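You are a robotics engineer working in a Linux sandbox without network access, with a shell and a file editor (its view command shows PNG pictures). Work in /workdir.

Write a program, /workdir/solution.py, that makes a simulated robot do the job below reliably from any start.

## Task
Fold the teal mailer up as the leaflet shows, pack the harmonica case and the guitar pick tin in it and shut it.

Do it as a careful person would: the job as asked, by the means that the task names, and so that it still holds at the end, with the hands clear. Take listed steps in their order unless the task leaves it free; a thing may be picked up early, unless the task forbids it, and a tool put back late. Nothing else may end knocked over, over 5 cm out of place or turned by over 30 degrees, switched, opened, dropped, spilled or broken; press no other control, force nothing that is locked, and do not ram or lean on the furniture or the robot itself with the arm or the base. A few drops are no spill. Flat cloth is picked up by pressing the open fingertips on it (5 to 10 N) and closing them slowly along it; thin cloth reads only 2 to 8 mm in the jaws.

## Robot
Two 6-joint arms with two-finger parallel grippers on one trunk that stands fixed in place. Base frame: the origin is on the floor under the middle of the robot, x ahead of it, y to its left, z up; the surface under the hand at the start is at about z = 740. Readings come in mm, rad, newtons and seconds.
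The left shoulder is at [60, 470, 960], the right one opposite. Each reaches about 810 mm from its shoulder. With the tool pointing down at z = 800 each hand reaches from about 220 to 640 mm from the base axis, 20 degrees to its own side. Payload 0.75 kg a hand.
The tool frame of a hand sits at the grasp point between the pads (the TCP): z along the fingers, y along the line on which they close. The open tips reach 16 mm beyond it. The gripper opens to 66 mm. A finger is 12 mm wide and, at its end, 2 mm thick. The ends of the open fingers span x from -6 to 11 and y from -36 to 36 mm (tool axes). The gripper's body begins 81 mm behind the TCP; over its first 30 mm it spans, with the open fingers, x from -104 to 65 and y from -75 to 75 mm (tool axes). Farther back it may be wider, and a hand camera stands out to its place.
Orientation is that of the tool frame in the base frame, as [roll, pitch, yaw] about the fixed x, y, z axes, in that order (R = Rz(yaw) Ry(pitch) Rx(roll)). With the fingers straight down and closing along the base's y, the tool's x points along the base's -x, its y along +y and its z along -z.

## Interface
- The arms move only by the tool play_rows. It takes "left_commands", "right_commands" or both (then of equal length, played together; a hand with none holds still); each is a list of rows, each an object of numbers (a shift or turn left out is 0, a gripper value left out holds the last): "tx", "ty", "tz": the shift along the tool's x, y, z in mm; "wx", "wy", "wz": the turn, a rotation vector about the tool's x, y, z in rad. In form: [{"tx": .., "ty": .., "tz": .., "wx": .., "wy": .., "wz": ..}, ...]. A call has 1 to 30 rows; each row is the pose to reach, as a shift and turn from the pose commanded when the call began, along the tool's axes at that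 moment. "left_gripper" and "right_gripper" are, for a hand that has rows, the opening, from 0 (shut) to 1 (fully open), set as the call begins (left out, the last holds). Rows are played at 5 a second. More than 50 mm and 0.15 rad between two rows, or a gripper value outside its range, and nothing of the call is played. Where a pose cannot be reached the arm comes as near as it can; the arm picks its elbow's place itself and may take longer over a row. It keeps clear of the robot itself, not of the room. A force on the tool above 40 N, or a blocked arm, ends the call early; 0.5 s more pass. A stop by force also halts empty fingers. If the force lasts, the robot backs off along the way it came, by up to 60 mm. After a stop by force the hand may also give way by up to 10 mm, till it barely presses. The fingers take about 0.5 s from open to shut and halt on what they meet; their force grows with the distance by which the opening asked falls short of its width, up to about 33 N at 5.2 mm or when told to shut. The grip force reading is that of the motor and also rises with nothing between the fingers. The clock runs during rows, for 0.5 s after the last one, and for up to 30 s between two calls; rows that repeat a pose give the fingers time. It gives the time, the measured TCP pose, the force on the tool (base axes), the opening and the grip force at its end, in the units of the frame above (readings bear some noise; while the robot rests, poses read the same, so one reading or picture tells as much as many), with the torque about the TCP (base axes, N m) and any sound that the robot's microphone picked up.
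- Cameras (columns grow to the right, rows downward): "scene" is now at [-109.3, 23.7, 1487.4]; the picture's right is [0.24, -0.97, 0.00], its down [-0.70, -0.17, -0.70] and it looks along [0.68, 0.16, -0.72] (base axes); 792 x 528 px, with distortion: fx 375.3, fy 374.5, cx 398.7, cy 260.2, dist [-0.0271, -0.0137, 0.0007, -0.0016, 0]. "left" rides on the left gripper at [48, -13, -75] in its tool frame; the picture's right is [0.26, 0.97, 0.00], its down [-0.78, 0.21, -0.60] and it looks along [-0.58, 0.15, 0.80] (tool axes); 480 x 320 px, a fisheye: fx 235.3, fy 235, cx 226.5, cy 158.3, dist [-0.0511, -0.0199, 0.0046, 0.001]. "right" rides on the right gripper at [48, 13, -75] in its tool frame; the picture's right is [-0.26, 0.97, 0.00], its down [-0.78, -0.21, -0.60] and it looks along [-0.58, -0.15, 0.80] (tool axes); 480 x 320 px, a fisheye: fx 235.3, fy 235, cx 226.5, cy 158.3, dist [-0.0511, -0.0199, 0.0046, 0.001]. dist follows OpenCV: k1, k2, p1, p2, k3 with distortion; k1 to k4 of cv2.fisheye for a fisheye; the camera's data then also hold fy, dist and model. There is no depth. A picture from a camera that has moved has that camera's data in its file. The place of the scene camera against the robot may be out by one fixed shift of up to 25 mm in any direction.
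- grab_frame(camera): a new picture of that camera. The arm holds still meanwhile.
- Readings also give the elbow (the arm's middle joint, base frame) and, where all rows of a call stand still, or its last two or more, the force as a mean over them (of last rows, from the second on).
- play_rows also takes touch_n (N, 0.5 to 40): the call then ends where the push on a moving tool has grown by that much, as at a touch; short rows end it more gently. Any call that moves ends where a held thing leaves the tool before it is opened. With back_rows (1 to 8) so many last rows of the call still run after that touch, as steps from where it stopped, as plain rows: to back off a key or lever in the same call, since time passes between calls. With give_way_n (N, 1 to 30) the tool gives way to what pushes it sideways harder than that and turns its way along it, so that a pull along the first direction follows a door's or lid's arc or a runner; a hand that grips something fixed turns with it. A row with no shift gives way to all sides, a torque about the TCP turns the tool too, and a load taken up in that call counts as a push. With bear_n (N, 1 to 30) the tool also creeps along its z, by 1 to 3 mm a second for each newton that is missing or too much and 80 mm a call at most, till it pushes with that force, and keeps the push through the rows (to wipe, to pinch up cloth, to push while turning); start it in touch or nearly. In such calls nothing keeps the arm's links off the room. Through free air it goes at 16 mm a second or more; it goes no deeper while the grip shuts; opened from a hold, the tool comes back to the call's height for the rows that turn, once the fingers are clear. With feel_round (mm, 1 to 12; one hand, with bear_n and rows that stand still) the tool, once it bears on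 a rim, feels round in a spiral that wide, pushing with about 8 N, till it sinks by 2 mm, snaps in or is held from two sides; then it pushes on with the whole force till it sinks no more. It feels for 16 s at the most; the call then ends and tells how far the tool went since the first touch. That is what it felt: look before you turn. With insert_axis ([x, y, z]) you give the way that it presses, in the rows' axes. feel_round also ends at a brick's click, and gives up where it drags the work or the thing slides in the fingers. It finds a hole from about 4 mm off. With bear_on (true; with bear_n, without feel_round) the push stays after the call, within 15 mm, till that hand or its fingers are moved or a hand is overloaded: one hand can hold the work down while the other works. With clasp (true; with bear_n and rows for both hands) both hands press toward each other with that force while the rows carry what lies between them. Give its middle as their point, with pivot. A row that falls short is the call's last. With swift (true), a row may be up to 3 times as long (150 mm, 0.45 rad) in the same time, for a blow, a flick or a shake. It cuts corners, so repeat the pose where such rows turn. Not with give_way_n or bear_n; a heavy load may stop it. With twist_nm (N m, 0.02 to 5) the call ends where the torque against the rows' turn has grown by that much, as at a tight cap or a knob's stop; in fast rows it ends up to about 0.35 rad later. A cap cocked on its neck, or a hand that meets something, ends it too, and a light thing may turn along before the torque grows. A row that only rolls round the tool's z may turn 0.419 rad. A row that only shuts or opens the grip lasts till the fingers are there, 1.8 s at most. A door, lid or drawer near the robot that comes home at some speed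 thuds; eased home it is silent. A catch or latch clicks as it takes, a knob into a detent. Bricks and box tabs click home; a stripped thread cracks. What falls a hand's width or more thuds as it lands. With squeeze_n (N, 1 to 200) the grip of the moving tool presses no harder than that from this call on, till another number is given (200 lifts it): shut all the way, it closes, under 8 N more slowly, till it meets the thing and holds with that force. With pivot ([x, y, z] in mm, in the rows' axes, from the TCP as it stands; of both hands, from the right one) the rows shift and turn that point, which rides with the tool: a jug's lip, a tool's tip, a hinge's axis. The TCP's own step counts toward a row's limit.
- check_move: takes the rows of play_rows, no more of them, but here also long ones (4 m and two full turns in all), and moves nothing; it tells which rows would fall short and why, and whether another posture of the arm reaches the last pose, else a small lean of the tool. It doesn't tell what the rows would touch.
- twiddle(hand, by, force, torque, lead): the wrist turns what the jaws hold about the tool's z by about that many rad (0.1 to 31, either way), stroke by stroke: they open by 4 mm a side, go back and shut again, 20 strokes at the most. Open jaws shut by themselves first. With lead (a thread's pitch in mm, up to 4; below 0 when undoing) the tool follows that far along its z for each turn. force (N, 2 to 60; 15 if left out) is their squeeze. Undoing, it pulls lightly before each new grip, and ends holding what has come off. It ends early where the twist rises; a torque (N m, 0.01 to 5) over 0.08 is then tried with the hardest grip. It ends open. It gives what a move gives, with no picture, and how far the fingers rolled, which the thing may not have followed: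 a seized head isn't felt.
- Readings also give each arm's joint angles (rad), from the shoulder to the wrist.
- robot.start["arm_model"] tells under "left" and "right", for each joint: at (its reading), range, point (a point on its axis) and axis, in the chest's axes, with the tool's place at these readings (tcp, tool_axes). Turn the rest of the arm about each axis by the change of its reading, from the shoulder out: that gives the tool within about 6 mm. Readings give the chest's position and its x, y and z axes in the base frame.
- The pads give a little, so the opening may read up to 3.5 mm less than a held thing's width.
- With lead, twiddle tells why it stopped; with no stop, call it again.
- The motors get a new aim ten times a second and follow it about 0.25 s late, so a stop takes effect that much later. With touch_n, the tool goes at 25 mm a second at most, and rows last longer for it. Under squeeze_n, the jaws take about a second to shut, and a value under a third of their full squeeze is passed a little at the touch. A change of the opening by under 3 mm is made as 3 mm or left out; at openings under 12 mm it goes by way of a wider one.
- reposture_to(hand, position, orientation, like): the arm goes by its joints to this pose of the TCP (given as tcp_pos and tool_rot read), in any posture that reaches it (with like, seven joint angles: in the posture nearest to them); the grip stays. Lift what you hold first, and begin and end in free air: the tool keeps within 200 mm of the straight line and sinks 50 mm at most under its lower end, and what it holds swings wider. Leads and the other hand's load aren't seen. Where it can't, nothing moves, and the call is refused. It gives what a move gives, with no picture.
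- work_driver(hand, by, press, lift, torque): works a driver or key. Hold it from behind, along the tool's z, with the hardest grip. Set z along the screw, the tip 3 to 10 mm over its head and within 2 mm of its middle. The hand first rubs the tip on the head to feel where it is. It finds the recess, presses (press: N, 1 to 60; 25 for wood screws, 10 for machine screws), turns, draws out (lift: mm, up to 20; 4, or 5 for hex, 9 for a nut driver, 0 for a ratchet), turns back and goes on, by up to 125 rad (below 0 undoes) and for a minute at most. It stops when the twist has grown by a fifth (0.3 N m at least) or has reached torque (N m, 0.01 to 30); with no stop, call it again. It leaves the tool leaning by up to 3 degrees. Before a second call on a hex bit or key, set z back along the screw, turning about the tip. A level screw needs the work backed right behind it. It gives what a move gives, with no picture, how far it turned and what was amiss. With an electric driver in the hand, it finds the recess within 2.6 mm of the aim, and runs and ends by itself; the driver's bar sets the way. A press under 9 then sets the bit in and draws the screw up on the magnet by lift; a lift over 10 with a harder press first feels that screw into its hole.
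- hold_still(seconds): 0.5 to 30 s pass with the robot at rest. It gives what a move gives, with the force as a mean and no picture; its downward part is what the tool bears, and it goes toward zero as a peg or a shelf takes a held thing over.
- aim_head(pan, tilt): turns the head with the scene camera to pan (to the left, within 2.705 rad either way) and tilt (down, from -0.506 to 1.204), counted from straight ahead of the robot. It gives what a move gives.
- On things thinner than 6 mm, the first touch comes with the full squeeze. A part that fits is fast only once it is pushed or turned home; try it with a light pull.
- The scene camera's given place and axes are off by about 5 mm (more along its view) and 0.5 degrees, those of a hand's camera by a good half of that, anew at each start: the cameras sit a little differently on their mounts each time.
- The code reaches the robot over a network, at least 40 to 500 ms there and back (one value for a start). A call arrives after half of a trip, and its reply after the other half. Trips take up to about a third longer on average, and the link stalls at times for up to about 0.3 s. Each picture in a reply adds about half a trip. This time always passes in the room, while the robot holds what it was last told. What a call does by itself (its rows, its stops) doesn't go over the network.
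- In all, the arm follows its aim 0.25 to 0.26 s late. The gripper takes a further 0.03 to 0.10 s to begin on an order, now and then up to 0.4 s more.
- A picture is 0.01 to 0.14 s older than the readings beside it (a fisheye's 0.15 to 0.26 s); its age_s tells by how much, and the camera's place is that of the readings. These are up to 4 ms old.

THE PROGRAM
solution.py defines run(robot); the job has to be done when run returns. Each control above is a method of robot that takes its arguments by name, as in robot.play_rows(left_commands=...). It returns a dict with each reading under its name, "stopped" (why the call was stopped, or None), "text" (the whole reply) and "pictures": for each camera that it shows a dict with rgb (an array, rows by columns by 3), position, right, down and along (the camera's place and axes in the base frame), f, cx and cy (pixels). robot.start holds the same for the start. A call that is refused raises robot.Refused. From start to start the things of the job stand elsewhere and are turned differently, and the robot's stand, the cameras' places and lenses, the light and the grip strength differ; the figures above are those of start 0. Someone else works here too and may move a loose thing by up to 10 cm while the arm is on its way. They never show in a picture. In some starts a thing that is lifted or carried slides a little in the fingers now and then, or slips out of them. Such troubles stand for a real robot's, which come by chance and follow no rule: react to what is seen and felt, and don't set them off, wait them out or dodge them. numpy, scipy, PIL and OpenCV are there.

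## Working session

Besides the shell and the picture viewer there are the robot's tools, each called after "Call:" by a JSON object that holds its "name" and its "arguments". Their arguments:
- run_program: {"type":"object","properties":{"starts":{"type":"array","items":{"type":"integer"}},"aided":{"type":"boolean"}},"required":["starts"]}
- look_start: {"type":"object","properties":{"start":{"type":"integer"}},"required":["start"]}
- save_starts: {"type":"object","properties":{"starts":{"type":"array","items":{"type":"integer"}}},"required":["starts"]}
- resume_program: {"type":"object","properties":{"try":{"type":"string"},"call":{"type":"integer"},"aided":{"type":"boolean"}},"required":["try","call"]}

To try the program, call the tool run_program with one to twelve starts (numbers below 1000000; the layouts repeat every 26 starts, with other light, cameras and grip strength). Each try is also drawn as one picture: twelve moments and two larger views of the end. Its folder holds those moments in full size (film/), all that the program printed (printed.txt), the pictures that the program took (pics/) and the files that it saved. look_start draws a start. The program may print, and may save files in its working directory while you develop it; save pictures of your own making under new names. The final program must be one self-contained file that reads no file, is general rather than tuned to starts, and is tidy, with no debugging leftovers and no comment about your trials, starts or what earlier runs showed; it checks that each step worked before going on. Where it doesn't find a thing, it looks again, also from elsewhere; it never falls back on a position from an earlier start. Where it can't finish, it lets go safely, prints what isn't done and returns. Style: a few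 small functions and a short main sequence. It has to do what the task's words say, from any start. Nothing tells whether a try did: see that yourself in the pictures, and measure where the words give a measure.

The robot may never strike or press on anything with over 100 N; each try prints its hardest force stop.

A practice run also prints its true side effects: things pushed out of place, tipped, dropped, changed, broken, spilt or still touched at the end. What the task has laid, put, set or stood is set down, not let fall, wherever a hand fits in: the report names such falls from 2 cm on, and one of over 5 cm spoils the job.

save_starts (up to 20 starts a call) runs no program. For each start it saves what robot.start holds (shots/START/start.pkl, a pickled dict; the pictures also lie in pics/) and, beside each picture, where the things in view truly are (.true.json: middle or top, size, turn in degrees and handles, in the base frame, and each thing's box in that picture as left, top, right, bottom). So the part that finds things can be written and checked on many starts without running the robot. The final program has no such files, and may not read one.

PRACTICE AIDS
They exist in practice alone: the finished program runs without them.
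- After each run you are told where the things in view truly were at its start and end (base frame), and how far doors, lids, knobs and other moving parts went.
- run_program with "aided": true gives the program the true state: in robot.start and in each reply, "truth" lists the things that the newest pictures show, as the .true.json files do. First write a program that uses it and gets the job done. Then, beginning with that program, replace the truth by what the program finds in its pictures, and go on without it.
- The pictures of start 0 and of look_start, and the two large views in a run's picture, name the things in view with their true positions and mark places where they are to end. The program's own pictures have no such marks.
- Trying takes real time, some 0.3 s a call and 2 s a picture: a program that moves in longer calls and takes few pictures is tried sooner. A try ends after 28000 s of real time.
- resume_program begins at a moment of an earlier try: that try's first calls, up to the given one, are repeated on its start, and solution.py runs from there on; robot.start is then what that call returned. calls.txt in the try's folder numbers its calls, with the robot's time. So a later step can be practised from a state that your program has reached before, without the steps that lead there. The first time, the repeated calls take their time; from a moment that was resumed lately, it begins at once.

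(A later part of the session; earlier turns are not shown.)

Call:
{"name": "run_program", "arguments": {"starts": [0,2,7,9,13,20], "aided": true}}

```text
start 0: the program ran to its end; ended at 1053 s after 726 calls; force stops 0; side effects: none; picture: runs/047_start0/film.png
truly, at the start (base frame, mm): teal mailer middle [358.0, 16.0, 741.0], turned -89.0 degrees; harmonica case middle [367.0, 301.0, 751.0], turned -97.0 degrees; teal mailer inside top [362.0, 16.0, 743.0], turned -89.0 degrees; guitar pick tin middle [395.0, -320.0, 749.0], turned -50.0 degrees; teal mailer right inner wall middle [362.0, -176.0, 741.0], turned to 0.0 degrees (shut 90.0, open 0.0); teal mailer right wall top middle [361.0, -141.0, 741.0], turned to 0.0 degrees (shut 90.0, open 0.0); teal mailer left wall top middle [355.0, 173.0, 741.0], turned to 0.0 degrees (shut 90.0, open 0.0); teal mailer left outer wall middle [356.0, 137.0, 741.0], turned to -0.0 degrees (shut 90.0, open 0.0); teal mailer left front ear middle [271.0, 123.0, 741.0], turned to -0.0 degrees (shut 90.0, open 0.0); teal mailer left inner wall middle [354.0, 208.0, 741.0], turned to 0.0 degrees (shut 90.0, open 0.0); teal mailer right outer wall middle [361.0, -105.0, 741.0], turned to -0.0 degrees (shut 90.0, open 0.0); teal mailer right back ear middle [445.0, -91.0, 741.0], turned to 0.0 degrees (shut 90.0, open 0.0); teal mailer left back ear middle [441.0, 127.0, 741.0], turned to 0.0 degrees (shut 90.0, open 0.0); teal mailer right front ear middle [275.0, -94.0, 741.0], turned to -0.0 degrees (shut 90.0, open 0.0); teal mailer front wall middle [272.0, 14.0, 741.0], turned to 0.0 degrees (shut 90.0, open 0.0); teal mailer back wall middle [445.0, 18.0, 741.0], turned to -0.0 degrees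 (shut 90.0, open 0.0)
truly, at the end (base frame, mm): teal mailer middle [421.0, 3.0, 741.0], turned -91.0 degrees; harmonica case middle [448.0, 15.0, 754.0], turned 178.0 degrees; teal mailer inside top [425.0, 3.0, 743.0], turned -91.0 degrees; guitar pick tin middle [391.0, -28.0, 752.0], turned -1.0 degrees; teal mailer left wall top middle [423.0, 88.0, 807.0], turned to 78.8 degrees (shut 90.0, open 0.0); teal mailer right lid wing middle [452.0, -84.0, 859.0], turned to 67.7 degrees (shut 90.0, open 0.0); teal mailer right wall top middle [419.0, -82.0, 807.0], turned to 89.6 degrees (shut 90.0, open 0.0); teal mailer left lid wing middle [455.0, 89.0, 859.0], turned to 67.9 degrees (shut 90.0, open 0.0); teal mailer left outer wall middle [423.0, 92.0, 774.0], turned to 89.7 degrees (shut 90.0, open 0.0); teal mailer right outer wall middle [419.0, -85.0, 774.0], turned to 89.6 degrees (shut 90.0, open 0.0); teal mailer left inner wall middle [423.0, 85.0, 776.0], turned to 100.5 degrees (shut 90.0, open 0.0); teal mailer right inner wall middle [419.0, -78.0, 775.0], turned to 89.8 degrees (shut 90.0, open 0.0); teal mailer front wall middle [367.0, 4.0, 774.0], turned to 89.5 degrees (shut 90.0, open 0.0); teal mailer tuck flap middle [452.0, 3.0, 926.0], turned to 59.4 degrees (shut 90.0, open 0.0); teal mailer lid middle [476.0, 2.0, 859.0], turned to -1.1 degrees (shut 90.0, open 0.0); teal mailer back wall middle [475.0, 2.0, 774.0], turned to 90.1 degrees (shut 90.0, open 0.0)
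truly, parts that move: teal mailer right inner wall turns from 90 (shut) to 0 (open) degrees: 0 at the start, 0 to 108.9 on the way, 89.8 at the end; teal mailer right wall top turns from 90 (shut) to 0 (open) degrees: 0 at the start, 0 to 90.7 on the way, 89.6 at the end; teal mailer left wall top turns from 90 (shut) to 0 (open) degrees: 0 at the start, 0 to 84 on the way, 78.8 at the end; teal mailer left outer wall turns from 90 (shut) to 0 (open) degrees: -0 at the start, -0 to 90.9 on the way, 89.7 at the end; teal mailer left front ear turns from 90 (shut) to 0 (open) degrees: -0 at the start, -42.3 to 172 on the way, 89.5 at the end; teal mailer left inner wall turns from 90 (shut) to 0 (open) degrees: 0 at the start, 0 to 108.8 on the way, 100.5 at the end; teal mailer right outer wall turns from 90 (shut) to 0 (open) degrees: -0 at the start, -0 to 90.9 on the way, 89.6 at the end; teal mailer right back ear turns from 90 (shut) to 0 (open) degrees: 0 at the start, -77.4 to 172 on the way, 89.5 at the end
tuck the wings in: the lid stands at -0 degrees
tuck the wings in: the lid stands at -0 degrees

start 2: the program ran to its end; ended at 666 s after 498 calls; force stops 0; side effects: parcel is still touched; picture: runs/047_start2/film.png
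truly, at the start (base frame, mm): teal mailer middle [308.0, -106.0, 741.0], turned -132.0 degrees; harmonica case middle [432.0, 252.0, 751.0], turned 154.0 degrees; teal mailer inside top [311.0, -109.0, 743.0], turned -132.0 degrees; guitar pick tin middle [312.0, -372.0, 749.0], turned -19.0 degrees; teal mailer lid middle [434.0, -222.0, 741.0], turned to -0.0 degrees (shut 90.0, open 0.0); teal mailer right lid wing middle [366.0, -296.0, 741.0], turned to 0.0 degrees (shut 90.0, open 0.0); teal mailer tuck flap middle [494.0, -277.0, 741.0], turned to -0.0 degrees (shut 90.0, open 0.0); teal mailer left front ear middle [318.0, 32.0, 741.0], turned to -0.0 degrees (shut 90.0, open 0.0); teal mailer left outer wall middle [389.0, -17.0, 741.0], turned to -0.0 degrees (shut 90.0, open 0.0); teal mailer left wall top middle [414.0, 10.0, 741.0], turned to 0.0 degrees (shut 90.0, open 0.0); teal mailer back wall middle [372.0, -165.0, 741.0], turned to -0.0 degrees (shut 90.0, open 0.0); teal mailer right back ear middle [297.0, -244.0, 741.0], turned to 0.0 degrees (shut 90.0, open 0.0); teal mailer left inner wall middle [437.0, 36.0, 741.0], turned to 0.0 degrees (shut 90.0, open 0.0); teal mailer left lid wing middle [502.0, -147.0, 741.0], turned to 0.0 degrees (shut 90.0, open 0.0); teal mailer front wall middle [244.0, -48.0, 741.0], turned to 0.0 degrees (shut 90.0, open 0.0); teal mailer left back ear middle [444.0, -83.0, 741.0], turned to 0.0 degrees (shut 90.0, open 0.0)
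truly, at the end (base frame, mm): teal mailer middle [425.0, 0.0, 741.0], turned -94.0 degrees; harmonica case middle [336.0, 429.0, 751.0], turned 154.0 degrees; teal mailer inside top [429.0, -1.0, 743.0], turned -94.0 degrees; guitar pick tin middle [335.0, -424.0, 749.0], turned -19.0 degrees; teal mailer back wall middle [480.0, -4.0, 774.0], turned to 88.3 degrees (shut 90.0, open 0.0); teal mailer front wall middle [370.0, 4.0, 774.0], turned to 88.2 degrees (shut 90.0, open 0.0); teal mailer right inner wall middle [419.0, -80.0, 777.0], turned to 104.8 degrees (shut 90.0, open 0.0); teal mailer right outer wall middle [418.0, -89.0, 774.0], turned to 89.6 degrees (shut 90.0, open 0.0); teal mailer right front ear middle [388.0, -83.0, 773.0], turned to 89.5 degrees (shut 90.0, open 0.0); teal mailer right wall top middle [419.0, -86.0, 808.0], turned to 70.4 degrees (shut 90.0, open 0.0); teal mailer left inner wall middle [431.0, 81.0, 775.0], turned to 97.1 degrees (shut 90.0, open 0.0); teal mailer left outer wall middle [431.0, 88.0, 774.0], turned to 89.6 degrees (shut 90.0, open 0.0); teal mailer left lid wing middle [526.0, 93.0, 843.0], turned to 1.2 degrees (shut 90.0, open 0.0); teal mailer left wall top middle [431.0, 85.0, 807.0], turned to 82.2 degrees (shut 90.0, open 0.0); teal mailer lid middle [518.0, -7.0, 843.0], turned to -44.5 degrees (shut 90.0, open 0.0); teal mailer right lid wing middle [511.0, -108.0, 843.0], turned to 1.1 degrees (shut 90.0, open 0.0)
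truly, parts that move: teal mailer lid turns from 90 (shut) to 0 (open) degrees: -0 at the start, -83.1 to 1.8 on the way, -44.5 at the end; teal mailer right lid wing turns from 90 (shut) to 0 (open) degrees: 0 at the start, 0 to 6.6 on the way, 1.1 at the end; teal mailer tuck flap turns from 90 (shut) to 0 (open) degrees: -0 at the start, -0 to 0.1 on the way, 0.1 at the end; teal mailer left front ear turns from 90 (shut) to 0 (open) degrees: -0 at the start, -52.9 to 172 on the way, 89.5 at the end; teal mailer left outer wall turns from 90 (shut) to 0 (open) degrees: -0 at the start, -0 to 90.7 on the way, 89.6 at the end; teal mailer left wall top turns from 90 (shut) to 0 (open) degrees: 0 at the start, 0 to 98.5 on the way, 82.2 at the end; teal mailer back wall turns from 90 (shut) to 0 (open) degrees: -0 at the start, -0 to 161 on the way, 88.3 at the end; teal mailer right back ear turns from 90 (shut) to 0 (open) degrees: 0 at the start, -77.8 to 172 on the way, 89.5 at the end
fold the tuck flap: the left hand can't reach [592.  58. 905.]
fold the tuck flap: the left hand can't reach [592.  57. 905.]

start 7: the program ran to its end; ended at 1030 s after 742 calls; force stops 0; side effects: none; picture: runs/047_start7/film.png
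truly, at the start (base frame, mm): teal mailer middle [370.0, 9.0, 741.0], turned -58.0 degrees; harmonica case middle [336.0, 350.0, 751.0], turned -66.0 degrees; teal mailer inside top [373.0, 11.0, 743.0], turned -58.0 degrees; guitar pick tin middle [345.0, -268.0, 749.0], turned -44.0 degrees; teal mailer left outer wall middle [306.0, 111.0, 741.0], turned to -0.0 degrees (shut 90.0, open 0.0); teal mailer left wall top middle [286.0, 142.0, 741.0], turned to 0.0 degrees (shut 90.0, open 0.0); teal mailer left back ear middle [384.0, 146.0, 741.0], turned to 0.0 degrees (shut 90.0, open 0.0); teal mailer left inner wall middle [268.0, 172.0, 741.0], turned to 0.0 degrees (shut 90.0, open 0.0); teal mailer right front ear middle [356.0, -128.0, 741.0], turned to -0.0 degrees (shut 90.0, open 0.0); teal mailer front wall middle [297.0, -37.0, 741.0], turned to 0.0 degrees (shut 90.0, open 0.0); teal mailer left front ear middle [240.0, 56.0, 741.0], turned to -0.0 degrees (shut 90.0, open 0.0); teal mailer right outer wall middle [434.0, -93.0, 741.0], turned to -0.0 degrees (shut 90.0, open 0.0); teal mailer left lid wing middle [461.0, 186.0, 741.0], turned to 0.0 degrees (shut 90.0, open 0.0); teal mailer right wall top middle [453.0, -124.0, 741.0], turned to 0.0 degrees (shut 90.0, open 0.0); teal mailer back wall middle [443.0, 55.0, 741.0], turned to -0.0 degrees (shut 90.0, open 0.0); teal mailer right inner wall middle [472.0, -154.0, 741.0], turned to 0.0 degrees (shut 90.0, open 0.0)
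truly, at the end (base frame, mm): teal mailer middle [400.0, 3.0, 741.0], turned -92.0 degrees; harmonica case middle [425.0, 13.0, 754.0], turned 176.0 degrees; teal mailer inside top [404.0, 2.0, 743.0], turned -92.0 degrees; guitar pick tin middle [369.0, -27.0, 752.0], turned -2.0 degrees; teal mailer right lid wing middle [426.0, -85.0, 858.0], turned to 65.8 degrees (shut 90.0, open 0.0); teal mailer left lid wing middle [432.0, 87.0, 858.0], turned to 68.5 degrees (shut 90.0, open 0.0); teal mailer left wall top middle [403.0, 88.0, 807.0], turned to 82.8 degrees (shut 90.0, open 0.0); teal mailer right wall top middle [397.0, -83.0, 806.0], turned to 93.9 degrees (shut 90.0, open 0.0); teal mailer left outer wall middle [403.0, 91.0, 774.0], turned to 89.6 degrees (shut 90.0, open 0.0); teal mailer right outer wall middle [396.0, -86.0, 774.0], turned to 89.6 degrees (shut 90.0, open 0.0); teal mailer left inner wall middle [402.0, 84.0, 775.0], turned to 96.5 degrees (shut 90.0, open 0.0); teal mailer right inner wall middle [397.0, -79.0, 774.0], turned to 85.5 degrees (shut 90.0, open 0.0); teal mailer tuck flap middle [425.0, 2.0, 926.0], turned to 57.1 degrees (shut 90.0, open 0.0); teal mailer front wall middle [345.0, 5.0, 774.0], turned to 89.5 degrees (shut 90.0, open 0.0); teal mailer lid middle [451.0, 1.0, 859.0], turned to 1.9 degrees (shut 90.0, open 0.0); teal mailer back wall middle [453.0, 1.0, 774.0], turned to 90.2 degrees (shut 90.0, open 0.0)
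truly, parts that move: teal mailer left outer wall turns from 90 (shut) to 0 (open) degrees: -0 at the start, -0 to 90.6 on the way, 89.6 at the end; teal mailer left wall top turns from 90 (shut) to 0 (open) degrees: 0 at the start, 0 to 99.1 on the way, 82.8 at the end; teal mailer left back ear turns from 90 (shut) to 0 (open) degrees: 0 at the start, -77.6 to 172 on the way, 89.5 at the end; teal mailer left inner wall turns from 90 (shut) to 0 (open) degrees: 0 at the start, 0 to 108.7 on the way, 96.5 at the end; teal mailer right front ear turns from 90 (shut) to 0 (open) degrees: -0 at the start, -49 to 172 on the way, 89.5 at the end; teal mailer front wall turns from 90 (shut) to 0 (open) degrees: 0 at the start, 0 to 152.4 on the way, 89.5 at the end; teal mailer left front ear turns from 90 (shut) to 0 (open) degrees: -0 at the start, -49 to 172 on the way, 89.5 at the end; teal mailer right outer wall turns from 90 (shut) to 0 (open) degrees: -0 at the start, -0 to 90.6 on the way, 89.6 at the end
tuck the wings in: the lid stands at -1 degrees
tuck the wings in: the lid stands at -1 degrees

start 9: the program ran to its end; ended at 929 s after 741 calls; force stops 0; side effects: none; picture: runs/047_start9/film.png
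truly, at the start (base frame, mm): teal mailer middle [351.0, 6.0, 741.0], turned -119.0 degrees; harmonica case middle [298.0, 367.0, 751.0], turned 36.0 degrees; teal mailer inside top [354.0, 4.0, 743.0], turned -119.0 degrees; guitar pick tin middle [361.0, -298.0, 749.0], turned 15.0 degrees; teal mailer right outer wall middle [292.0, -100.0, 741.0], turned to -0.0 degrees (shut 90.0, open 0.0); teal mailer right back ear middle [373.0, -131.0, 741.0], turned to 0.0 degrees (shut 90.0, open 0.0); teal mailer right wall top middle [275.0, -132.0, 741.0], turned to 0.0 degrees (shut 90.0, open 0.0); teal mailer back wall middle [427.0, -36.0, 741.0], turned to -0.0 degrees (shut 90.0, open 0.0); teal mailer right inner wall middle [258.0, -163.0, 741.0], turned to 0.0 degrees (shut 90.0, open 0.0); teal mailer right front ear middle [224.0, -49.0, 741.0], turned to -0.0 degrees (shut 90.0, open 0.0); teal mailer right lid wing middle [452.0, -166.0, 741.0], turned to 0.0 degrees (shut 90.0, open 0.0); teal mailer left front ear middle [329.0, 142.0, 741.0], turned to -0.0 degrees (shut 90.0, open 0.0); teal mailer front wall middle [275.0, 47.0, 741.0], turned to 0.0 degrees (shut 90.0, open 0.0); teal mailer left inner wall middle [443.0, 174.0, 741.0], turned to 0.0 degrees (shut 90.0, open 0.0); teal mailer left wall top middle [426.0, 143.0, 741.0], turned to 0.0 degrees (shut 90.0, open 0.0); teal mailer left outer wall middle [409.0, 112.0, 741.0], turned to -0.0 degrees (shut 90.0, open 0.0)
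truly, at the end (base frame, mm): teal mailer middle [414.0, -1.0, 741.0], turned -90.0 degrees; harmonica case middle [442.0, 12.0, 754.0], turned -1.0 degrees; teal mailer inside top [418.0, -1.0, 743.0], turned -90.0 degrees; guitar pick tin middle [388.0, -31.0, 752.0], turned 0.0 degrees; teal mailer left lid wing middle [444.0, 84.0, 858.0], turned to 69.7 degrees (shut 90.0, open 0.0); teal mailer left wall top middle [414.0, 84.0, 807.0], turned to 88.4 degrees (shut 90.0, open 0.0); teal mailer right lid wing middle [444.0, -87.0, 858.0], turned to 67.7 degrees (shut 90.0, open 0.0); teal mailer right wall top middle [414.0, -86.0, 806.0], turned to 93.8 degrees (shut 90.0, open 0.0); teal mailer left outer wall middle [414.0, 87.0, 774.0], turned to 89.6 degrees (shut 90.0, open 0.0); teal mailer left inner wall middle [414.0, 80.0, 775.0], turned to 91.0 degrees (shut 90.0, open 0.0); teal mailer right outer wall middle [414.0, -90.0, 774.0], turned to 89.6 degrees (shut 90.0, open 0.0); teal mailer right inner wall middle [414.0, -82.0, 774.0], turned to 85.5 degrees (shut 90.0, open 0.0); teal mailer tuck flap middle [439.0, -1.0, 925.0], turned to 59.6 degrees (shut 90.0, open 0.0); teal mailer front wall middle [360.0, -1.0, 774.0], turned to 89.9 degrees (shut 90.0, open 0.0); teal mailer lid middle [466.0, -1.0, 859.0], turned to 1.8 degrees (shut 90.0, open 0.0); teal mailer back wall middle [468.0, -1.0, 774.0], turned to 90.0 degrees (shut 90.0, open 0.0)
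truly, parts that move: teal mailer right outer wall turns from 90 (shut) to 0 (open) degrees: -0 at the start, -0 to 90.6 on the way, 89.6 at the end; teal mailer right back ear turns from 90 (shut) to 0 (open) degrees: 0 at the start, -77.5 to 172 on the way, 89.5 at the end; teal mailer right wall top turns from 90 (shut) to 0 (open) degrees: 0 at the start, 0 to 97.5 on the way, 93.8 at the end; teal mailer back wall turns from 90 (shut) to 0 (open) degrees: -0 at the start, -0 to 160.9 on the way, 90 at the end; teal mailer right inner wall turns from 90 (shut) to 0 (open) degrees: 0 at the start, 0 to 109.7 on the way, 85.5 at the end; teal mailer right front ear turns from 90 (shut) to 0 (open) degrees: -0 at the start, -55.5 to 172 on the way, 89.5 at the end; teal mailer right lid wing turns from 90 (shut) to 0 (open) degrees: 0 at the start, 0 to 115.3 on the way, 67.7 at the end; teal mailer left front ear turns from 90 (shut) to 0 (open) degrees: -0 at the start, -55.5 to 172 on the way, 89.5 at the end
tuck the wings in: the lid stands at 2 degrees
tuck the wings in: the lid stands at 2 degrees

start 13: the program ran to its end; ended at 953 s after 730 calls; force stops 0; side effects: none; picture: runs/047_start13/film.png
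truly, at the start (base frame, mm): teal mailer middle [321.0, -48.0, 741.0], turned -77.0 degrees; harmonica case middle [467.0, 251.0, 751.0], turned -63.0 degrees; teal mailer inside top [325.0, -47.0, 743.0], turned -77.0 degrees; guitar pick tin middle [288.0, -330.0, 749.0], turned -79.0 degrees; teal mailer right wall top middle [358.0, -200.0, 741.0], turned to 0.0 degrees (shut 90.0, open 0.0); teal mailer right inner wall middle [366.0, -234.0, 741.0], turned to 0.0 degrees (shut 90.0, open 0.0); teal mailer right outer wall middle [350.0, -165.0, 741.0], turned to -0.0 degrees (shut 90.0, open 0.0); teal mailer right front ear middle [264.0, -173.0, 741.0], turned to -0.0 degrees (shut 90.0, open 0.0); teal mailer left outer wall middle [293.0, 70.0, 741.0], turned to -0.0 degrees (shut 90.0, open 0.0); teal mailer right back ear middle [430.0, -134.0, 741.0], turned to 0.0 degrees (shut 90.0, open 0.0); teal mailer left wall top middle [285.0, 105.0, 741.0], turned to 0.0 degrees (shut 90.0, open 0.0); teal mailer left front ear middle [213.0, 39.0, 741.0], turned to -0.0 degrees (shut 90.0, open 0.0); teal mailer left inner wall middle [277.0, 139.0, 741.0], turned to 0.0 degrees (shut 90.0, open 0.0); teal mailer left back ear middle [379.0, 78.0, 741.0], turned to 0.0 degrees (shut 90.0, open 0.0); teal mailer front wall middle [238.0, -68.0, 741.0], turned to 0.0 degrees (shut 90.0, open 0.0); teal mailer back wall middle [406.0, -27.0, 741.0], turned to -0.0 degrees (shut 90.0, open 0.0)
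truly, at the end (base frame, mm): teal mailer middle [393.0, -3.0, 741.0], turned -91.0 degrees; harmonica case middle [419.0, 10.0, 754.0], turned 179.0 degrees; teal mailer inside top [397.0, -3.0, 743.0], turned -91.0 degrees; guitar pick tin middle [366.0, -35.0, 752.0], turned -2.0 degrees; teal mailer right lid wing middle [422.0, -91.0, 859.0], turned to 64.9 degrees (shut 90.0, open 0.0); teal mailer right wall top middle [391.0, -88.0, 807.0], turned to 85.3 degrees (shut 90.0, open 0.0); teal mailer left lid wing middle [426.0, 82.0, 859.0], turned to 68.3 degrees (shut 90.0, open 0.0); teal mailer left wall top middle [395.0, 82.0, 807.0], turned to 83.2 degrees (shut 90.0, open 0.0); teal mailer right outer wall middle [391.0, -91.0, 774.0], turned to 89.6 degrees (shut 90.0, open 0.0); teal mailer right inner wall middle [391.0, -84.0, 775.0], turned to 94.1 degrees (shut 90.0, open 0.0); teal mailer left outer wall middle [395.0, 86.0, 774.0], turned to 89.6 degrees (shut 90.0, open 0.0); teal mailer left inner wall middle [395.0, 79.0, 775.0], turned to 96.1 degrees (shut 90.0, open 0.0); teal mailer tuck flap middle [420.0, -3.0, 926.0], turned to 58.3 degrees (shut 90.0, open 0.0); teal mailer front wall middle [338.0, -2.0, 774.0], turned to 89.5 degrees (shut 90.0, open 0.0); teal mailer lid middle [446.0, -4.0, 859.0], turned to 0.6 degrees (shut 90.0, open 0.0); teal mailer back wall middle [447.0, -4.0, 774.0], turned to 90.1 degrees (shut 90.0, open 0.0)
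truly, parts that move: teal mailer right wall top turns from 90 (shut) to 0 (open) degrees: 0 at the start, 0 to 91.7 on the way, 85.3 at the end; teal mailer right inner wall turns from 90 (shut) to 0 (open) degrees: 0 at the start, 0 to 108.9 on the way, 94.1 at the end; teal mailer right outer wall turns from 90 (shut) to 0 (open) degrees: -0 at the start, -0 to 90.6 on the way, 89.6 at the end; teal mailer right front ear turns from 90 (shut) to 0 (open) degrees: -0 at the start, -52.9 to 172 on the way, 89.5 at the end; teal mailer left outer wall turns from 90 (shut) to 0 (open) degrees: -0 at the start, -0 to 90.8 on the way, 89.6 at the end; teal mailer right back ear turns from 90 (shut) to 0 (open) degrees: 0 at the start, -77.7 to 172 on the way, 89.5 at the end; teal mailer left wall top turns from 90 (shut) to 0 (open) degrees: 0 at the start, 0 to 91.7 on the way, 83.2 at the end; teal mailer left front ear turns from 90 (shut) to 0 (open) degrees: -0 at the start, -52.9 to 172 on the way, 89.5 at the end
tuck the wings in: the lid stands at -0 degrees
tuck the wings in: the lid stands at 104 degrees

start 20: the program ran to its end; ended at 923 s after 673 calls; force stops 1, the hardest at 40 N; side effects: none; picture: runs/047_start20/film.png
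truly, at the start (base frame, mm): teal mailer middle [363.0, -15.0, 741.0], turned -87.0 degrees; harmonica case middle [394.0, 390.0, 751.0], turned -150.0 degrees; teal mailer inside top [367.0, -15.0, 743.0], turned -87.0 degrees; guitar pick tin middle [342.0, -290.0, 750.0], turned 175.0 degrees; teal mailer left wall top middle [354.0, 142.0, 741.0], turned to 0.0 degrees (shut 90.0, open 0.0); teal mailer left outer wall middle [356.0, 106.0, 741.0], turned to -0.0 degrees (shut 90.0, open 0.0); teal mailer left inner wall middle [352.0, 177.0, 741.0], turned to 0.0 degrees (shut 90.0, open 0.0); teal mailer right front ear middle [285.0, -128.0, 741.0], turned to -0.0 degrees (shut 90.0, open 0.0); teal mailer left front ear middle [272.0, 89.0, 741.0], turned to -0.0 degrees (shut 90.0, open 0.0); teal mailer front wall middle [277.0, -20.0, 741.0], turned to 0.0 degrees (shut 90.0, open 0.0); teal mailer right outer wall middle [370.0, -136.0, 741.0], turned to -0.0 degrees (shut 90.0, open 0.0); teal mailer left back ear middle [442.0, 99.0, 741.0], turned to 0.0 degrees (shut 90.0, open 0.0); teal mailer right wall top middle [372.0, -171.0, 741.0], turned to 0.0 degrees (shut 90.0, open 0.0); teal mailer right inner wall middle [374.0, -207.0, 741.0], turned to 0.0 degrees (shut 90.0, open 0.0); teal mailer back wall middle [450.0, -10.0, 741.0], turned to -0.0 degrees (shut 90.0, open 0.0); teal mailer right back ear middle [454.0, -119.0, 741.0], turned to 0.0 degrees (shut 90.0, open 0.0)
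truly, at the end (base frame, mm): teal mailer middle [406.0, 1.0, 741.0], turned -89.0 degrees; harmonica case middle [433.0, 14.0, 754.0], turned -179.0 degrees; teal mailer inside top [410.0, 1.0, 743.0], turned -89.0 degrees; guitar pick tin middle [377.0, -28.0, 752.0], turned -178.0 degrees; teal mailer right lid wing middle [435.0, -85.0, 858.0], turned to 68.4 degrees (shut 90.0, open 0.0); teal mailer left lid wing middle [433.0, 87.0, 858.0], turned to 68.1 degrees (shut 90.0, open 0.0); teal mailer right wall top middle [407.0, -84.0, 806.0], turned to 93.5 degrees (shut 90.0, open 0.0); teal mailer left wall top middle [405.0, 86.0, 807.0], turned to 83.4 degrees (shut 90.0, open 0.0); teal mailer right outer wall middle [407.0, -88.0, 774.0], turned to 89.6 degrees (shut 90.0, open 0.0); teal mailer left outer wall middle [405.0, 89.0, 774.0], turned to 89.6 degrees (shut 90.0, open 0.0); teal mailer right inner wall middle [407.0, -80.0, 774.0], turned to 85.8 degrees (shut 90.0, open 0.0); teal mailer left inner wall middle [405.0, 82.0, 775.0], turned to 95.9 degrees (shut 90.0, open 0.0); teal mailer tuck flap middle [428.0, 1.0, 925.0], turned to 58.4 degrees (shut 90.0, open 0.0); teal mailer front wall middle [351.0, 0.0, 774.0], turned to 89.5 degrees (shut 90.0, open 0.0); teal mailer lid middle [457.0, 2.0, 859.0], turned to 2.9 degrees (shut 90.0, open 0.0); teal mailer back wall middle [460.0, 2.0, 774.0], turned to 90.2 degrees (shut 90.0, open 0.0)
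truly, parts that move: teal mailer left wall top turns from 90 (shut) to 0 (open) degrees: 0 at the start, 0 to 98.8 on the way, 83.4 at the end; teal mailer left outer wall turns from 90 (shut) to 0 (open) degrees: -0 at the start, -0 to 90.6 on the way, 89.6 at the end; teal mailer left inner wall turns from 90 (shut) to 0 (open) degrees: 0 at the start, 0 to 109.4 on the way, 95.9 at the end; teal mailer right front ear turns from 90 (shut) to 0 (open) degrees: -0 at the start, -52.9 to 172 on the way, 89.5 at the end; teal mailer left front ear turns from 90 (shut) to 0 (open) degrees: -0 at the start, -52.9 to 172 on the way, 89.5 at the end; teal mailer front wall turns from 90 (shut) to 0 (open) degrees: 0 at the start, 0 to 153.5 on the way, 89.5 at the end; teal mailer right outer wall turns from 90 (shut) to 0 (open) degrees: -0 at the start, -0 to 90.6 on the way, 89.6 at the end; teal mailer left back ear turns from 90 (shut) to 0 (open) degrees: 0 at the start, -78.1 to 172 on the way, 89.5 at the end
fold the right back ear: stopped in row 4 (left hand): the force on the tool passed its limit at 40 N (the readings are from after the stop); the commanded pose is now the measured one
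tuck the wings in: the lid stands at -1 degrees
```

```bash
cd /workdir; ./tr 047_start9 'tuck the wings' 'tuck_wings|drive_flap' | head -42; ./tr 047 'fold the side' 'click'
```

```text
== 047_start9 t=927
 817 tuck_wings:11 r -86,226,142 lag -2,1,-2 F 4,-1,-1 w0.0 [-3,-4,-0] 
 818 tuck_wings:11 r -35,83,109 lag 0,-1,1 F -3,2,0 w0.0 [-3,-4,-0] 
 819 tuck_wings:11 r -34,82,77 lag -1,0,0 F -2,1,2 w0.0 [-3,-4,-0] 
 821 tuck_wings:11 r -34,80,70 lag -1,2,-3 F -1,1,5 w0.0 [-3,-4,-0] 
 822 tuck_wings:11 r -34,80,68 lag -0,0,2 F 2,-3,16 w0.0 [-3,-4,-0] ri 92 rt 89
 825 drive_flap:7 l 105,149,188 lag 1,1,1 F -4,0,1 w66.0 [-3,-3,0] ri 88 rt 92
 826 drive_flap:8 l 105,149,188 lag -0,1,0 F -5,-0,2 w29.9 [-4,-3,0] 
 828 drive_flap:9 l 103,54,189 lag 2,1,-1 F -4,2,2 w29.9 [-4,-3,0] 
 829 drive_flap:10 l 105,53,189 lag 1,2,-1 F -6,2,2 w1.8 [-4,-3,0] 
 834 drive_flap:13 l -27,54,165 lag -2,1,-3 F 5,-6,4 w1.8 [-5,-2,0] ri 86 rt 95 li 94 lt 86 LI 18 FL 73
 835 drive_flap:14 l -29,54,164 lag -0,1,-2 F 2,-4,4 w1.8 [-5,-2,0] lt 89
 840 drive_flap:16 [-5,-2,0] li 91 lw 66
 843 drive_flap:17 l 11,55,194 lag 0,0,-1 F -4,3,2 w1.8 [-5,-2,0] LI 0 FL 60
 844 drive_flap:18 l 13,55,193 lag -1,0,-1 F -2,1,1 w21.8 [-5,-2,0] 
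 846 drive_flap:19 l 11,150,193 lag 1,0,-1 F 4,-2,-2 w21.8 [-5,-2,0] 
 848 drive_flap:20 l -96,225,141 lag 0,-0,-1 F 3,-1,-2 w21.8 [-5,-2,0] 
 849 drive_flap:20 l -97,225,140 lag 1,-1,-0 F 1,-1,-2 w65.5 [-5,-2,0] 
 851 tuck_wings:14 r -34,78,68 lag -0,1,2 F -3,2,3 w0.0 [-4,-2,-1] 
 853 tuck_wings:14 r -35,115,91 lag -2,0,0 F 3,-1,-3 w0.0 [-4,-3,0] 
 854 tuck_wings:14 r -90,223,142 lag -1,2,-2 F 3,-1,-2 w0.0 [-4,-3,0] 
 856 tuck_wings:14 r -90,224,142 lag -0,1,-2 F 3,-0,-1 w66.0 [-4,-3,0] 
 858 tuck_wings:17 l 29,148,140 lag 0,0,-0 F -4,0,2 w65.5 [-3,-3,-0] 
 860 tuck_wings:17 r 29,149,139 lag 0,-0,1 F -3,1,2 w66.0 [-3,-3,-0] 
 862 tuck_wings:18 l 29,99,140 lag 0,-1,-0 F -3,2,2 w0.0 r 28,99,140 lag 1,-1,-0 F -3,3,2 w0.0 [-3,-3,-0] 
 867 tuck_wings:20 l -34,60,82 lag 9,10,-4 F 1,-0,1 w0.0 r -32,59,81 lag 8,11,-3 F 1,1,2 w0.0 [-4,-2,-0] lw 69
 869 tuck_wings:22 [-4,-2,-0] 
 871 tuck_wings:23 l -25,88,77 lag 0,1,1 F 3,-2,-4 w0.0 r -24,88,79 lag -1,1,-1 F 3,-2,-3 w0.0 [-4,-2,-0] 
 872 tuck_wings:24 l -25,152,110 lag 1,-0,0 F 4,-3,-3 w0.0 r -23,151,112 lag -2,0,-1 F 3,-2,-3 w0.0 [-4,-2,-0] 
 874 tuck_wings:25 l -90,226,140 lag -0,-0,-0 F 3,-1,-1 w0.0 [-4,-2,-0] 
 875 tuck_wings:25 r -89,224,142 lag -1,1,-2 F 3,-2,-2 w0.0 [-4,-2,-0] 
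 876 tuck_wings:25 l -90,226,140 lag 0,-1,0 F 3,-0,-2 w65.8 r -90,224,141 lag 0,0,-1 F 4,-1,-2 w66.0 [-4,-2,-0] 
 !! 876 MISHAP tuck the wings in: Mishap('the lid stands at 2 degrees')
 884 tuck_wings:17 l 27,147,140 lag 0,0,-1 F -4,1,2 w65.8 [-3,-3,-0] 
 885 tuck_wings:17 r 26,147,139 lag 1,1,1 F -3,0,2 w66.0 [-3,-3,-0] 
 887 tuck_wings:18 l 27,98,140 lag -0,-1,-0 F -3,1,2 w0.0 r 24,97,139 lag 2,0,1 F -4,1,1 w0.0 [-3,-3,-0] 
 892 tuck_wings:20 l -34,61,79 lag 9,9,-1 F 1,-1,1 w0.0 r -33,61,80 lag 8,9,-2 F 1,-1,1 w0.0 [-5,-1,-0] 
 894 tuck_wings:22 [-5,-1,-0] 
 896 tuck_wings:23 l -27,90,75 lag 2,-0,2 F 3,-1,-3 w0.0 r -26,89,78 lag 0,0,-0 F 3,-2,-3 w0.0 [-5,-1,-0] 
 897 tuck_wings:24 l -27,151,109 lag 1,0,1 F 3,-2,-3 w0.0 r -25,152,111 lag -1,-1,-1 F 4,-2,-4 w0.0 [-5,-1,-0] 
 899 tuck_wings:25 l -87,225,140 lag -1,-0,0 F 3,-1,-1 w0.0 [-5,-1,-0] 
 900 tuck_wings:25 r -89,225,142 lag -1,0,-2 F 3,-1,-1 w0.0 [-5,-1,-0] 
== 047_start0 t=1049
 643 fold_sides:24 heard: click, click [7,1,1] BA 86
 658 fold_sides:24 heard: click, click [9,1,0] 
 !! 985 MISHAP tuck the wings in: Mishap('the lid stands at -0 degrees')
 !! 1017 MISHAP tuck the wings in: Mishap('the lid stands at -0 degrees')
 !! 1049 MISHAP tuck the wings in: Mishap('the lid stands at -0 degrees')
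== 047_start13 t=951
 588 fold_sides:22 l -8,84,9 lag -0,-1,-1 F -1,2,13 w8.8 r -7,85,11 lag -1,-2,-3 F -3,7,20 w8.8 heard: click, click [-1,-1,-1] ri 100 rt 80 li 100 lt 80
 !! 897 MISHAP tuck the wings in: Mishap('the lid stands at -0 degrees')
 !! 925 MISHAP tuck the wings in: Mishap('the lid stands at 104 degrees')
 !! 951 MISHAP tuck the wings in: Mishap('the lid stands at 88 degrees')
== 047_start2 t=666
 554 fold_sides:22 l -3,85,17 lag -5,-2,-9 F -5,5,16 w9.0 r -2,83,20 lag -6,0,-12 F -3,7,17 w13.1 heard: click, click [9,1,0] lt 80 li 100
 !! 614 MISHAP fold the tuck flap: Mishap("the left hand can't reach [592,58,905]")
 !! 640 MISHAP fold the tuck flap: Mishap("the left hand can't reach [592,57,905]")
 !! 666 MISHAP fold the tuck flap: Mishap("the left hand can't reach [591,57,905]")
== 047_start20 t=920
 !! 415 MISHAP fold the right back ear: Mishap('stopped in row 4 (left hand): the force on the tool passed its limit at 40 N (the readings are from after the stop); the commanded pose is now the measured one')
 591 fold_sides:22 l -8,85,9 lag 0,-2,-1 F -3,4,15 w8.8 r -9,85,8 lag 1,-2,-0 F -5,4,15 w8.8 heard: click, click [ 0,2,-0] ri 101 li 100 rt 80 lt 80 BA 87
 592 fold_sides:23 heard: click, click [ 0,2,-0] 
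 !! 891 MISHAP tuck the wings in: Mishap('the lid stands at -1 degrees')
 !! 920 MISHAP tuck the wings in: Mishap('the lid stands at -0 degrees')
== 047_start7 t=1027
 656 fold_sides:22 l -11,84,6 lag 3,-1,2 F -5,5,16 w9.0 r -10,85,7 lag 2,-2,1 F -3,4,15 w8.7 heard: click, click [ 2,-1,0] li 100 lt 80 ri 103 rt 77
 658 fold_sides:23 heard: click, click [ 2,-1,0] ri 100 rt 81
 !! 968 MISHAP tuck the wings in: Mishap('the lid stands at -1 degrees')
 !! 997 MISHAP tuck the wings in: Mishap('the lid stands at -1 degrees')
 !! 1027 MISHAP tuck the wings in: Mishap('the lid stands at -2 degrees')
== 047_start9 t=927
 607 fold_sides:23 heard: click, click [ 1,-4,0] 
 610 fold_sides:24 heard: click, click [ 1,-4,0] BA 89
 !! 876 MISHAP tuck the wings in: Mishap('the lid stands at 2 degrees')
 !! 902 MISHAP tuck the wings in: Mishap('the lid stands at 2 degrees')
 !! 927 MISHAP tuck the wings in: Mishap('the lid stands at 2 degrees')
```

```bash
cd /workdir && ./tr 047_start2 'fold the side' | sed -n '6,200p' | grep -v "sides:2[134] \[" | cut -c1-190 | head -36;  ./tr 047_start0 'fold the side' | sed -n '11,32p'| grep -v "sides:2[134] \[" | cut -c1-190; ./rep 047_start2 | cut -c1-150
```

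```text
 530 fold side walls 406 -0 -3 e1,-2,-0 | | SEEN li 18(5) 
 532 fold_sides:9 l -90,221,140 lag 1,-0,-0 F 4,-0,-2 w54.6 r -62,229,142 lag -1,-0,-2 F 2,-1,-1 w54.6 [-1,2,0] 
 534 fold_sides:10 l -11,213,85 lag 1,0,-0 F -2,1,1 w54.6 [-1,2,0] 
 535 fold_sides:10 r -9,213,85 lag -0,-0,-0 F -2,1,3 w54.6 [-1,2,0] 
 536 fold_sides:11 l -10,189,67 lag -0,-1,-0 F -3,1,2 w54.6 r -10,188,67 lag -0,0,0 F -1,0,3 w54.6 [-1,2,0] 
 539 fold_sides:12 l -14,79,74 lag 4,5,-2 F -1,2,-2 w54.5 r -13,80,73 lag 3,4,-2 F -0,2,-3 w54.6 [-1,1,0] ro 91 rt 30 ri 9 lt 30 lo 90 li 8
 541 fold_sides:13 l -16,64,41 lag 8,4,4 F 1,1,4 w54.7 r -14,67,43 lag 6,1,2 F -1,2,4 w54.7 [-0,1,0] rt 91 ri 22 lt 95 li 18
 543 fold_sides:14 l -19,76,35 lag 11,4,7 F 0,-1,2 w31.9 r -15,76,38 lag 6,3,3 F 1,-2,1 w31.9 [-2,1,0] rbe 90 rt 99 ri 40 lbe 92 rfe 93 lfe 93 lt 98 li 46
 544 fold_sides:14 [-2,1,0] 
 546 fold_sides:16 l -5,74,19 lag -4,4,-11 F -2,4,5 w32.3 r -4,73,20 lag -4,5,-13 F -1,4,5 w32.4 [ 9,1,-1] BA 86 ri 53 li 55
 548 fold_sides:17 l -5,85,23 lag -3,-1,-8 F 1,-0,-5 w8.7 r -4,80,27 lag -4,4,-13 F 3,-3,1 w19.2 [ 8,1,-1] tilt 2 rt 84 ri 82 lbe 90 rfe 89 lfe 90 lt 73 li 107
 550 fold_sides:20 r -2,81,26 lag -6,3,-12 F -2,3,3 w13.1 [9,3,0] tilt 1 rt 72 ri 103
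 554 fold_sides:22 l -3,85,17 lag -5,-2,-9 F -5,5,16 w9.0 r -2,83,20 lag -6,0,-12 F -3,7,17 w13.1 heard: click, click [9,1,0] lt 80 li 100
 560 fold_sides:25 l -4,86,11 lag -4,-3,-3 F -3,6,-0 w9.4 r -2,82,14 lag -6,1,-6 F -1,3,0 w13.7 [10,2,-1] 
 561 fold_sides:16 l -5,74,15 lag -3,4,-8 F -3,5,2 w32.7 r -4,74,17 lag -4,4,-9 F -1,4,2 w32.1 [11,1,-1] ri 85
 563 fold_sides:17 l -5,83,23 lag -3,1,-9 F 3,-2,0 w10.0 r -4,82,23 lag -4,2,-9 F 2,-4,-2 w18.7 [10,-1,-1] tilt 6 rt 78 ri 92
 566 fold_sides:20 r -3,81,25 lag -5,3,-10 F -2,4,0 w16.6 [11,1,-1] tilt 6 rt 75 ri 96
 570 fold_sides:22 l -3,84,15 lag -5,-1,-7 F -4,5,14 w9.0 r -3,84,16 lag -5,-1,-8 F -2,4,11 w13.2 [14,0,-1] rt 71 ri 104
 575 fold_sides:25 l -3,84,12 lag -5,-1,-4 F -2,6,2 w9.2 r -3,84,15 lag -5,-1,-7 F -3,4,6 w13.3 [14,0,-1] 
 577 fold_sides:16 l -7,74,16 lag -1,4,-9 F -2,5,2 w32.4 r -6,75,17 lag -3,4,-9 F -2,5,2 w32.5 [16,0,0] 
 579 fold_sides:17 l -4,85,24 lag -4,-1,-10 F 2,-2,-0 w9.6 r -3,83,24 lag -5,1,-9 F 3,-2,-0 w14.5 [17,0,-1] ri 99
 580 fold_sides:20 [18,1,-1] ri 103
 584 fold_sides:22 l 0,86,17 lag -8,-3,-9 F -1,5,13 w9.1 r -1,83,19 lag -7,0,-11 F -0,4,16 w12.6 [19,1,-1] 
 590 fold_sides:25 l 0,85,15 lag -8,-2,-6 F 1,2,1 w9.3 r -2,83,14 lag -6,-0,-6 F -0,4,0 w13.0 [19,0,-1] 
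 590 fold_sides:30 l -5,80,15 lag -3,3,-6 F -2,4,0 w20.3 r -4,80,14 lag -4,3,-6 F 1,-1,-0 w20.0 [19,1,-1] li 97
 592 fold_sides:31 l -6,72,37 lag -2,5,-11 F 3,-4,-2 w36.3 r -5,73,37 lag -3,5,-10 F 3,-4,-3 w36.0 [19,0,-1] 
 594 fold_sides:32 l -6,66,65 lag -2,4,-10 F 3,-4,-2 w55.3 r -6,66,66 lag -3,4,-11 F 3,-4,-2 w55.0 [19,0,-1] 
 598 fold_sides:33 l -7,185,76 lag -3,3,-9 F 3,-1,-4 w55.3 r -5,185,75 lag -5,3,-9 F 1,-2,-3 w55.0 [19,0,-1] 
 599 fold_sides:34 l -89,221,141 lag 0,-0,-1 F 3,-1,-2 w55.3 [19,0,-1] 
 601 fold_sides:34 r -61,228,141 lag -2,0,-1 F 3,-2,-3 w55.0 [19,0,-1] 
 602 fold_sides:34 l -90,222,140 lag 1,-1,-0 F 4,-1,-1 w66.0 r -62,229,140 lag -1,-1,-0 F 4,-0,-2 w66.0 [19,0,-1] 
 602 fold side walls 427 -2 -4 e2,-2,-0 | LI -44 | SEEN rt 90(70) ri 90(105) 
 !! 614 MISHAP fold the tuck flap: Mishap("the left hand can't reach [592,58,905]")
 !! 640 MISHAP fold the tuck flap: Mishap("the left hand can't reach [592,57,905]")
 !! 666 MISHAP fold the tuck flap: Mishap("the left hand can't reach [591,57,905]")
 606 fold_sides:12 l -14,80,74 lag 4,4,-2 F -0,3,-2 w55.0 r -13,81,72 lag 3,3,-0 F 0,3,-2 w54.2 [-0,2,0] li 12 ri 16 lt 28 rt 24 lo 91 ro 91
 609 fold_sides:13 l -16,68,40 lag 8,1,6 F -1,2,3 w55.0 r -13,66,42 lag 5,2,3 F 1,-1,4 w54.6 [1,2,0] li 38 ri 36 lt 82 rt 82
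 611 fold_sides:14 l -18,78,35 lag 10,2,6 F -3,2,2 w30.4 r -16,79,34 lag 8,0,7 F -1,3,2 w32.4 [-0,3,0] li 64 ri 72 lfe 92 rfe 91 lbe 89 rbe 89
 614 fold_sides:16 l -12,75,7 lag 4,4,1 F -3,4,4 w30.4 r -10,75,7 lag 2,4,0 F -2,3,3 w32.4 [3,1,0] li 77 ri 76
 617 fold_sides:17 l -11,85,13 lag 3,-0,2 F 3,-4,-3 w8.6 r -9,85,13 lag 1,-1,2 F 2,-3,-3 w8.6 [4,1,0] li 109 ri 109 lt 72 rt 71
 621 fold_sides:22 l -11,86,5 lag 3,-3,3 F -2,1,11 w9.0 r -8,85,6 lag 0,-1,2 F -2,2,11 w8.6 [4,2,0] 
 628 fold_sides:25 l -11,86,4 lag 3,-3,4 F -2,3,1 w9.0 r -8,85,5 lag 0,-2,3 F -3,4,1 w9.0 [5,2,0] 
 631 fold_sides:16 l -12,75,5 lag 4,3,3 F -3,3,1 w32.0 r -12,74,7 lag 4,4,1 F -2,4,2 w32.0 [5,1,0] 
 633 fold_sides:17 l -10,84,15 lag 2,0,-0 F 4,-5,-1 w9.8 r -11,86,12 lag 2,-2,2 F 2,-3,-0 w9.8 [ 5,-0,0] 
 638 fold_sides:22 l -7,85,10 lag -1,-2,-1 F -2,3,16 w9.0 r -7,85,7 lag -1,-2,1 F -1,2,15 w9.0 [7,1,1] li 102 lt 78
 643 fold_sides:24 heard: click, click [7,1,1] BA 86
 644 fold_sides:25 l -7,85,9 lag -1,-2,-0 F -3,3,5 w9.0 r -8,86,4 lag -0,-3,4 F -2,4,1 w9.4 [7,1,1] 
 647 fold_sides:16 l -13,75,6 lag 5,3,2 F -3,4,1 w32.0 r -12,75,7 lag 4,3,1 F -2,4,1 w32.4 [ 7,-0,1] li 100
 649 fold_sides:17 l -10,84,15 lag 2,-0,-0 F 3,-3,-0 w9.8 r -10,85,12 lag 2,-1,2 F 2,-4,0 w9.8 [7,1,0] 
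 654 fold_sides:22 l -7,85,10 lag -1,-2,-2 F -3,3,15 w9.0 r -7,85,8 lag -1,-2,-0 F -2,4,15 w9.0 [9,1,0] 
== 047_start2 t=666
 151 fold back wall         365 3 2 e-1,-1,-0 | BA 38 lbe 4  
 183 fold back wall         407 1 1 e-0,-2,1 | BA 36  
 212 fold back wall         406 2 1 e-1,-1,1 | rbe -44 BA 89 LI -48 lbe -44  
 260 fold front wall        410 0 -1 e1,-2,1 | FR 55  
 298 fold front wall        411 -0 -2 e2,-2,0 | rfe -28 FR 89 lfe -28  
 342 fold left back ear     408 0 1 e1,-3,1 | BA 84 LI -41 lbe 98  
 376 fold left front ear    408 0 0 e1,-3,0 | lfe 97  
 390 fold right back ear    409 2 -0 e2,-1,-0 |  | SEEN lfe 103(97) 
 420 fold right back ear    405 0 -4 e1,-1,-1 | rbe 98 | SEEN lfe 105(97) 
 451 fold right front ear   405 1 -4 e1,-0,-1 | rfe 98 | SEEN lfe 107(97) 
 480 raise right side       405 0 -4 e1,-1,-1 | ro 48 ri 6 | SEEN lfe 112(97) 
 494 raise left side        406 -2 -3 e1,-3,0 | rt 19 | SEEN lfe 112(97) 
 523 raise left side        406 -1 -3 e1,-2,0 | lo 48 li 5  
 530 fold side walls        406 -0 -3 e1,-2,-0 | lt 18 | SEEN li 18(5) 
 602 fold side walls        427 -2 -4 e2,-2,-0 | rbe 90 BA 88 LI -44 ro 90 rt 70 ri 105 lbe 90 rfe 90 lfe 90 lt 82 lo 90 li 97 | SEEN rt 90(70) ri 90(
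 610 fold tuck flap         427 -2 -4 e2,-2,-0 |  | SEEN ri 90(105) rt 90(70) 
  !! 614 MISHAP fold the tuck flap: Mishap("the left hand can't reach [592.  58. 905.]")
 626 fold tuck flap         426 -2 -4 e1,-1,-0 |  | SEEN rt 90(70) ri 90(105) 
 636 fold tuck flap         427 -2 -4 e2,-2,-0 |  | SEEN ri 90(105) rt 90(70) 
  !! 640 MISHAP fold the tuck flap: Mishap("the left hand can't reach [592.  57. 905.]")
 652 fold tuck flap         426 -3 -4 e1,-2,-0 |  | SEEN rt 90(70) ri 90(105) 
 662 fold tuck flap         427 -2 -4 e2,-2,-0 |  | SEEN ri 90(105) rt 90(70) 
  !! 666 MISHAP fold the tuck flap: Mishap("the left hand can't reach [591.  57. 905.]")
```

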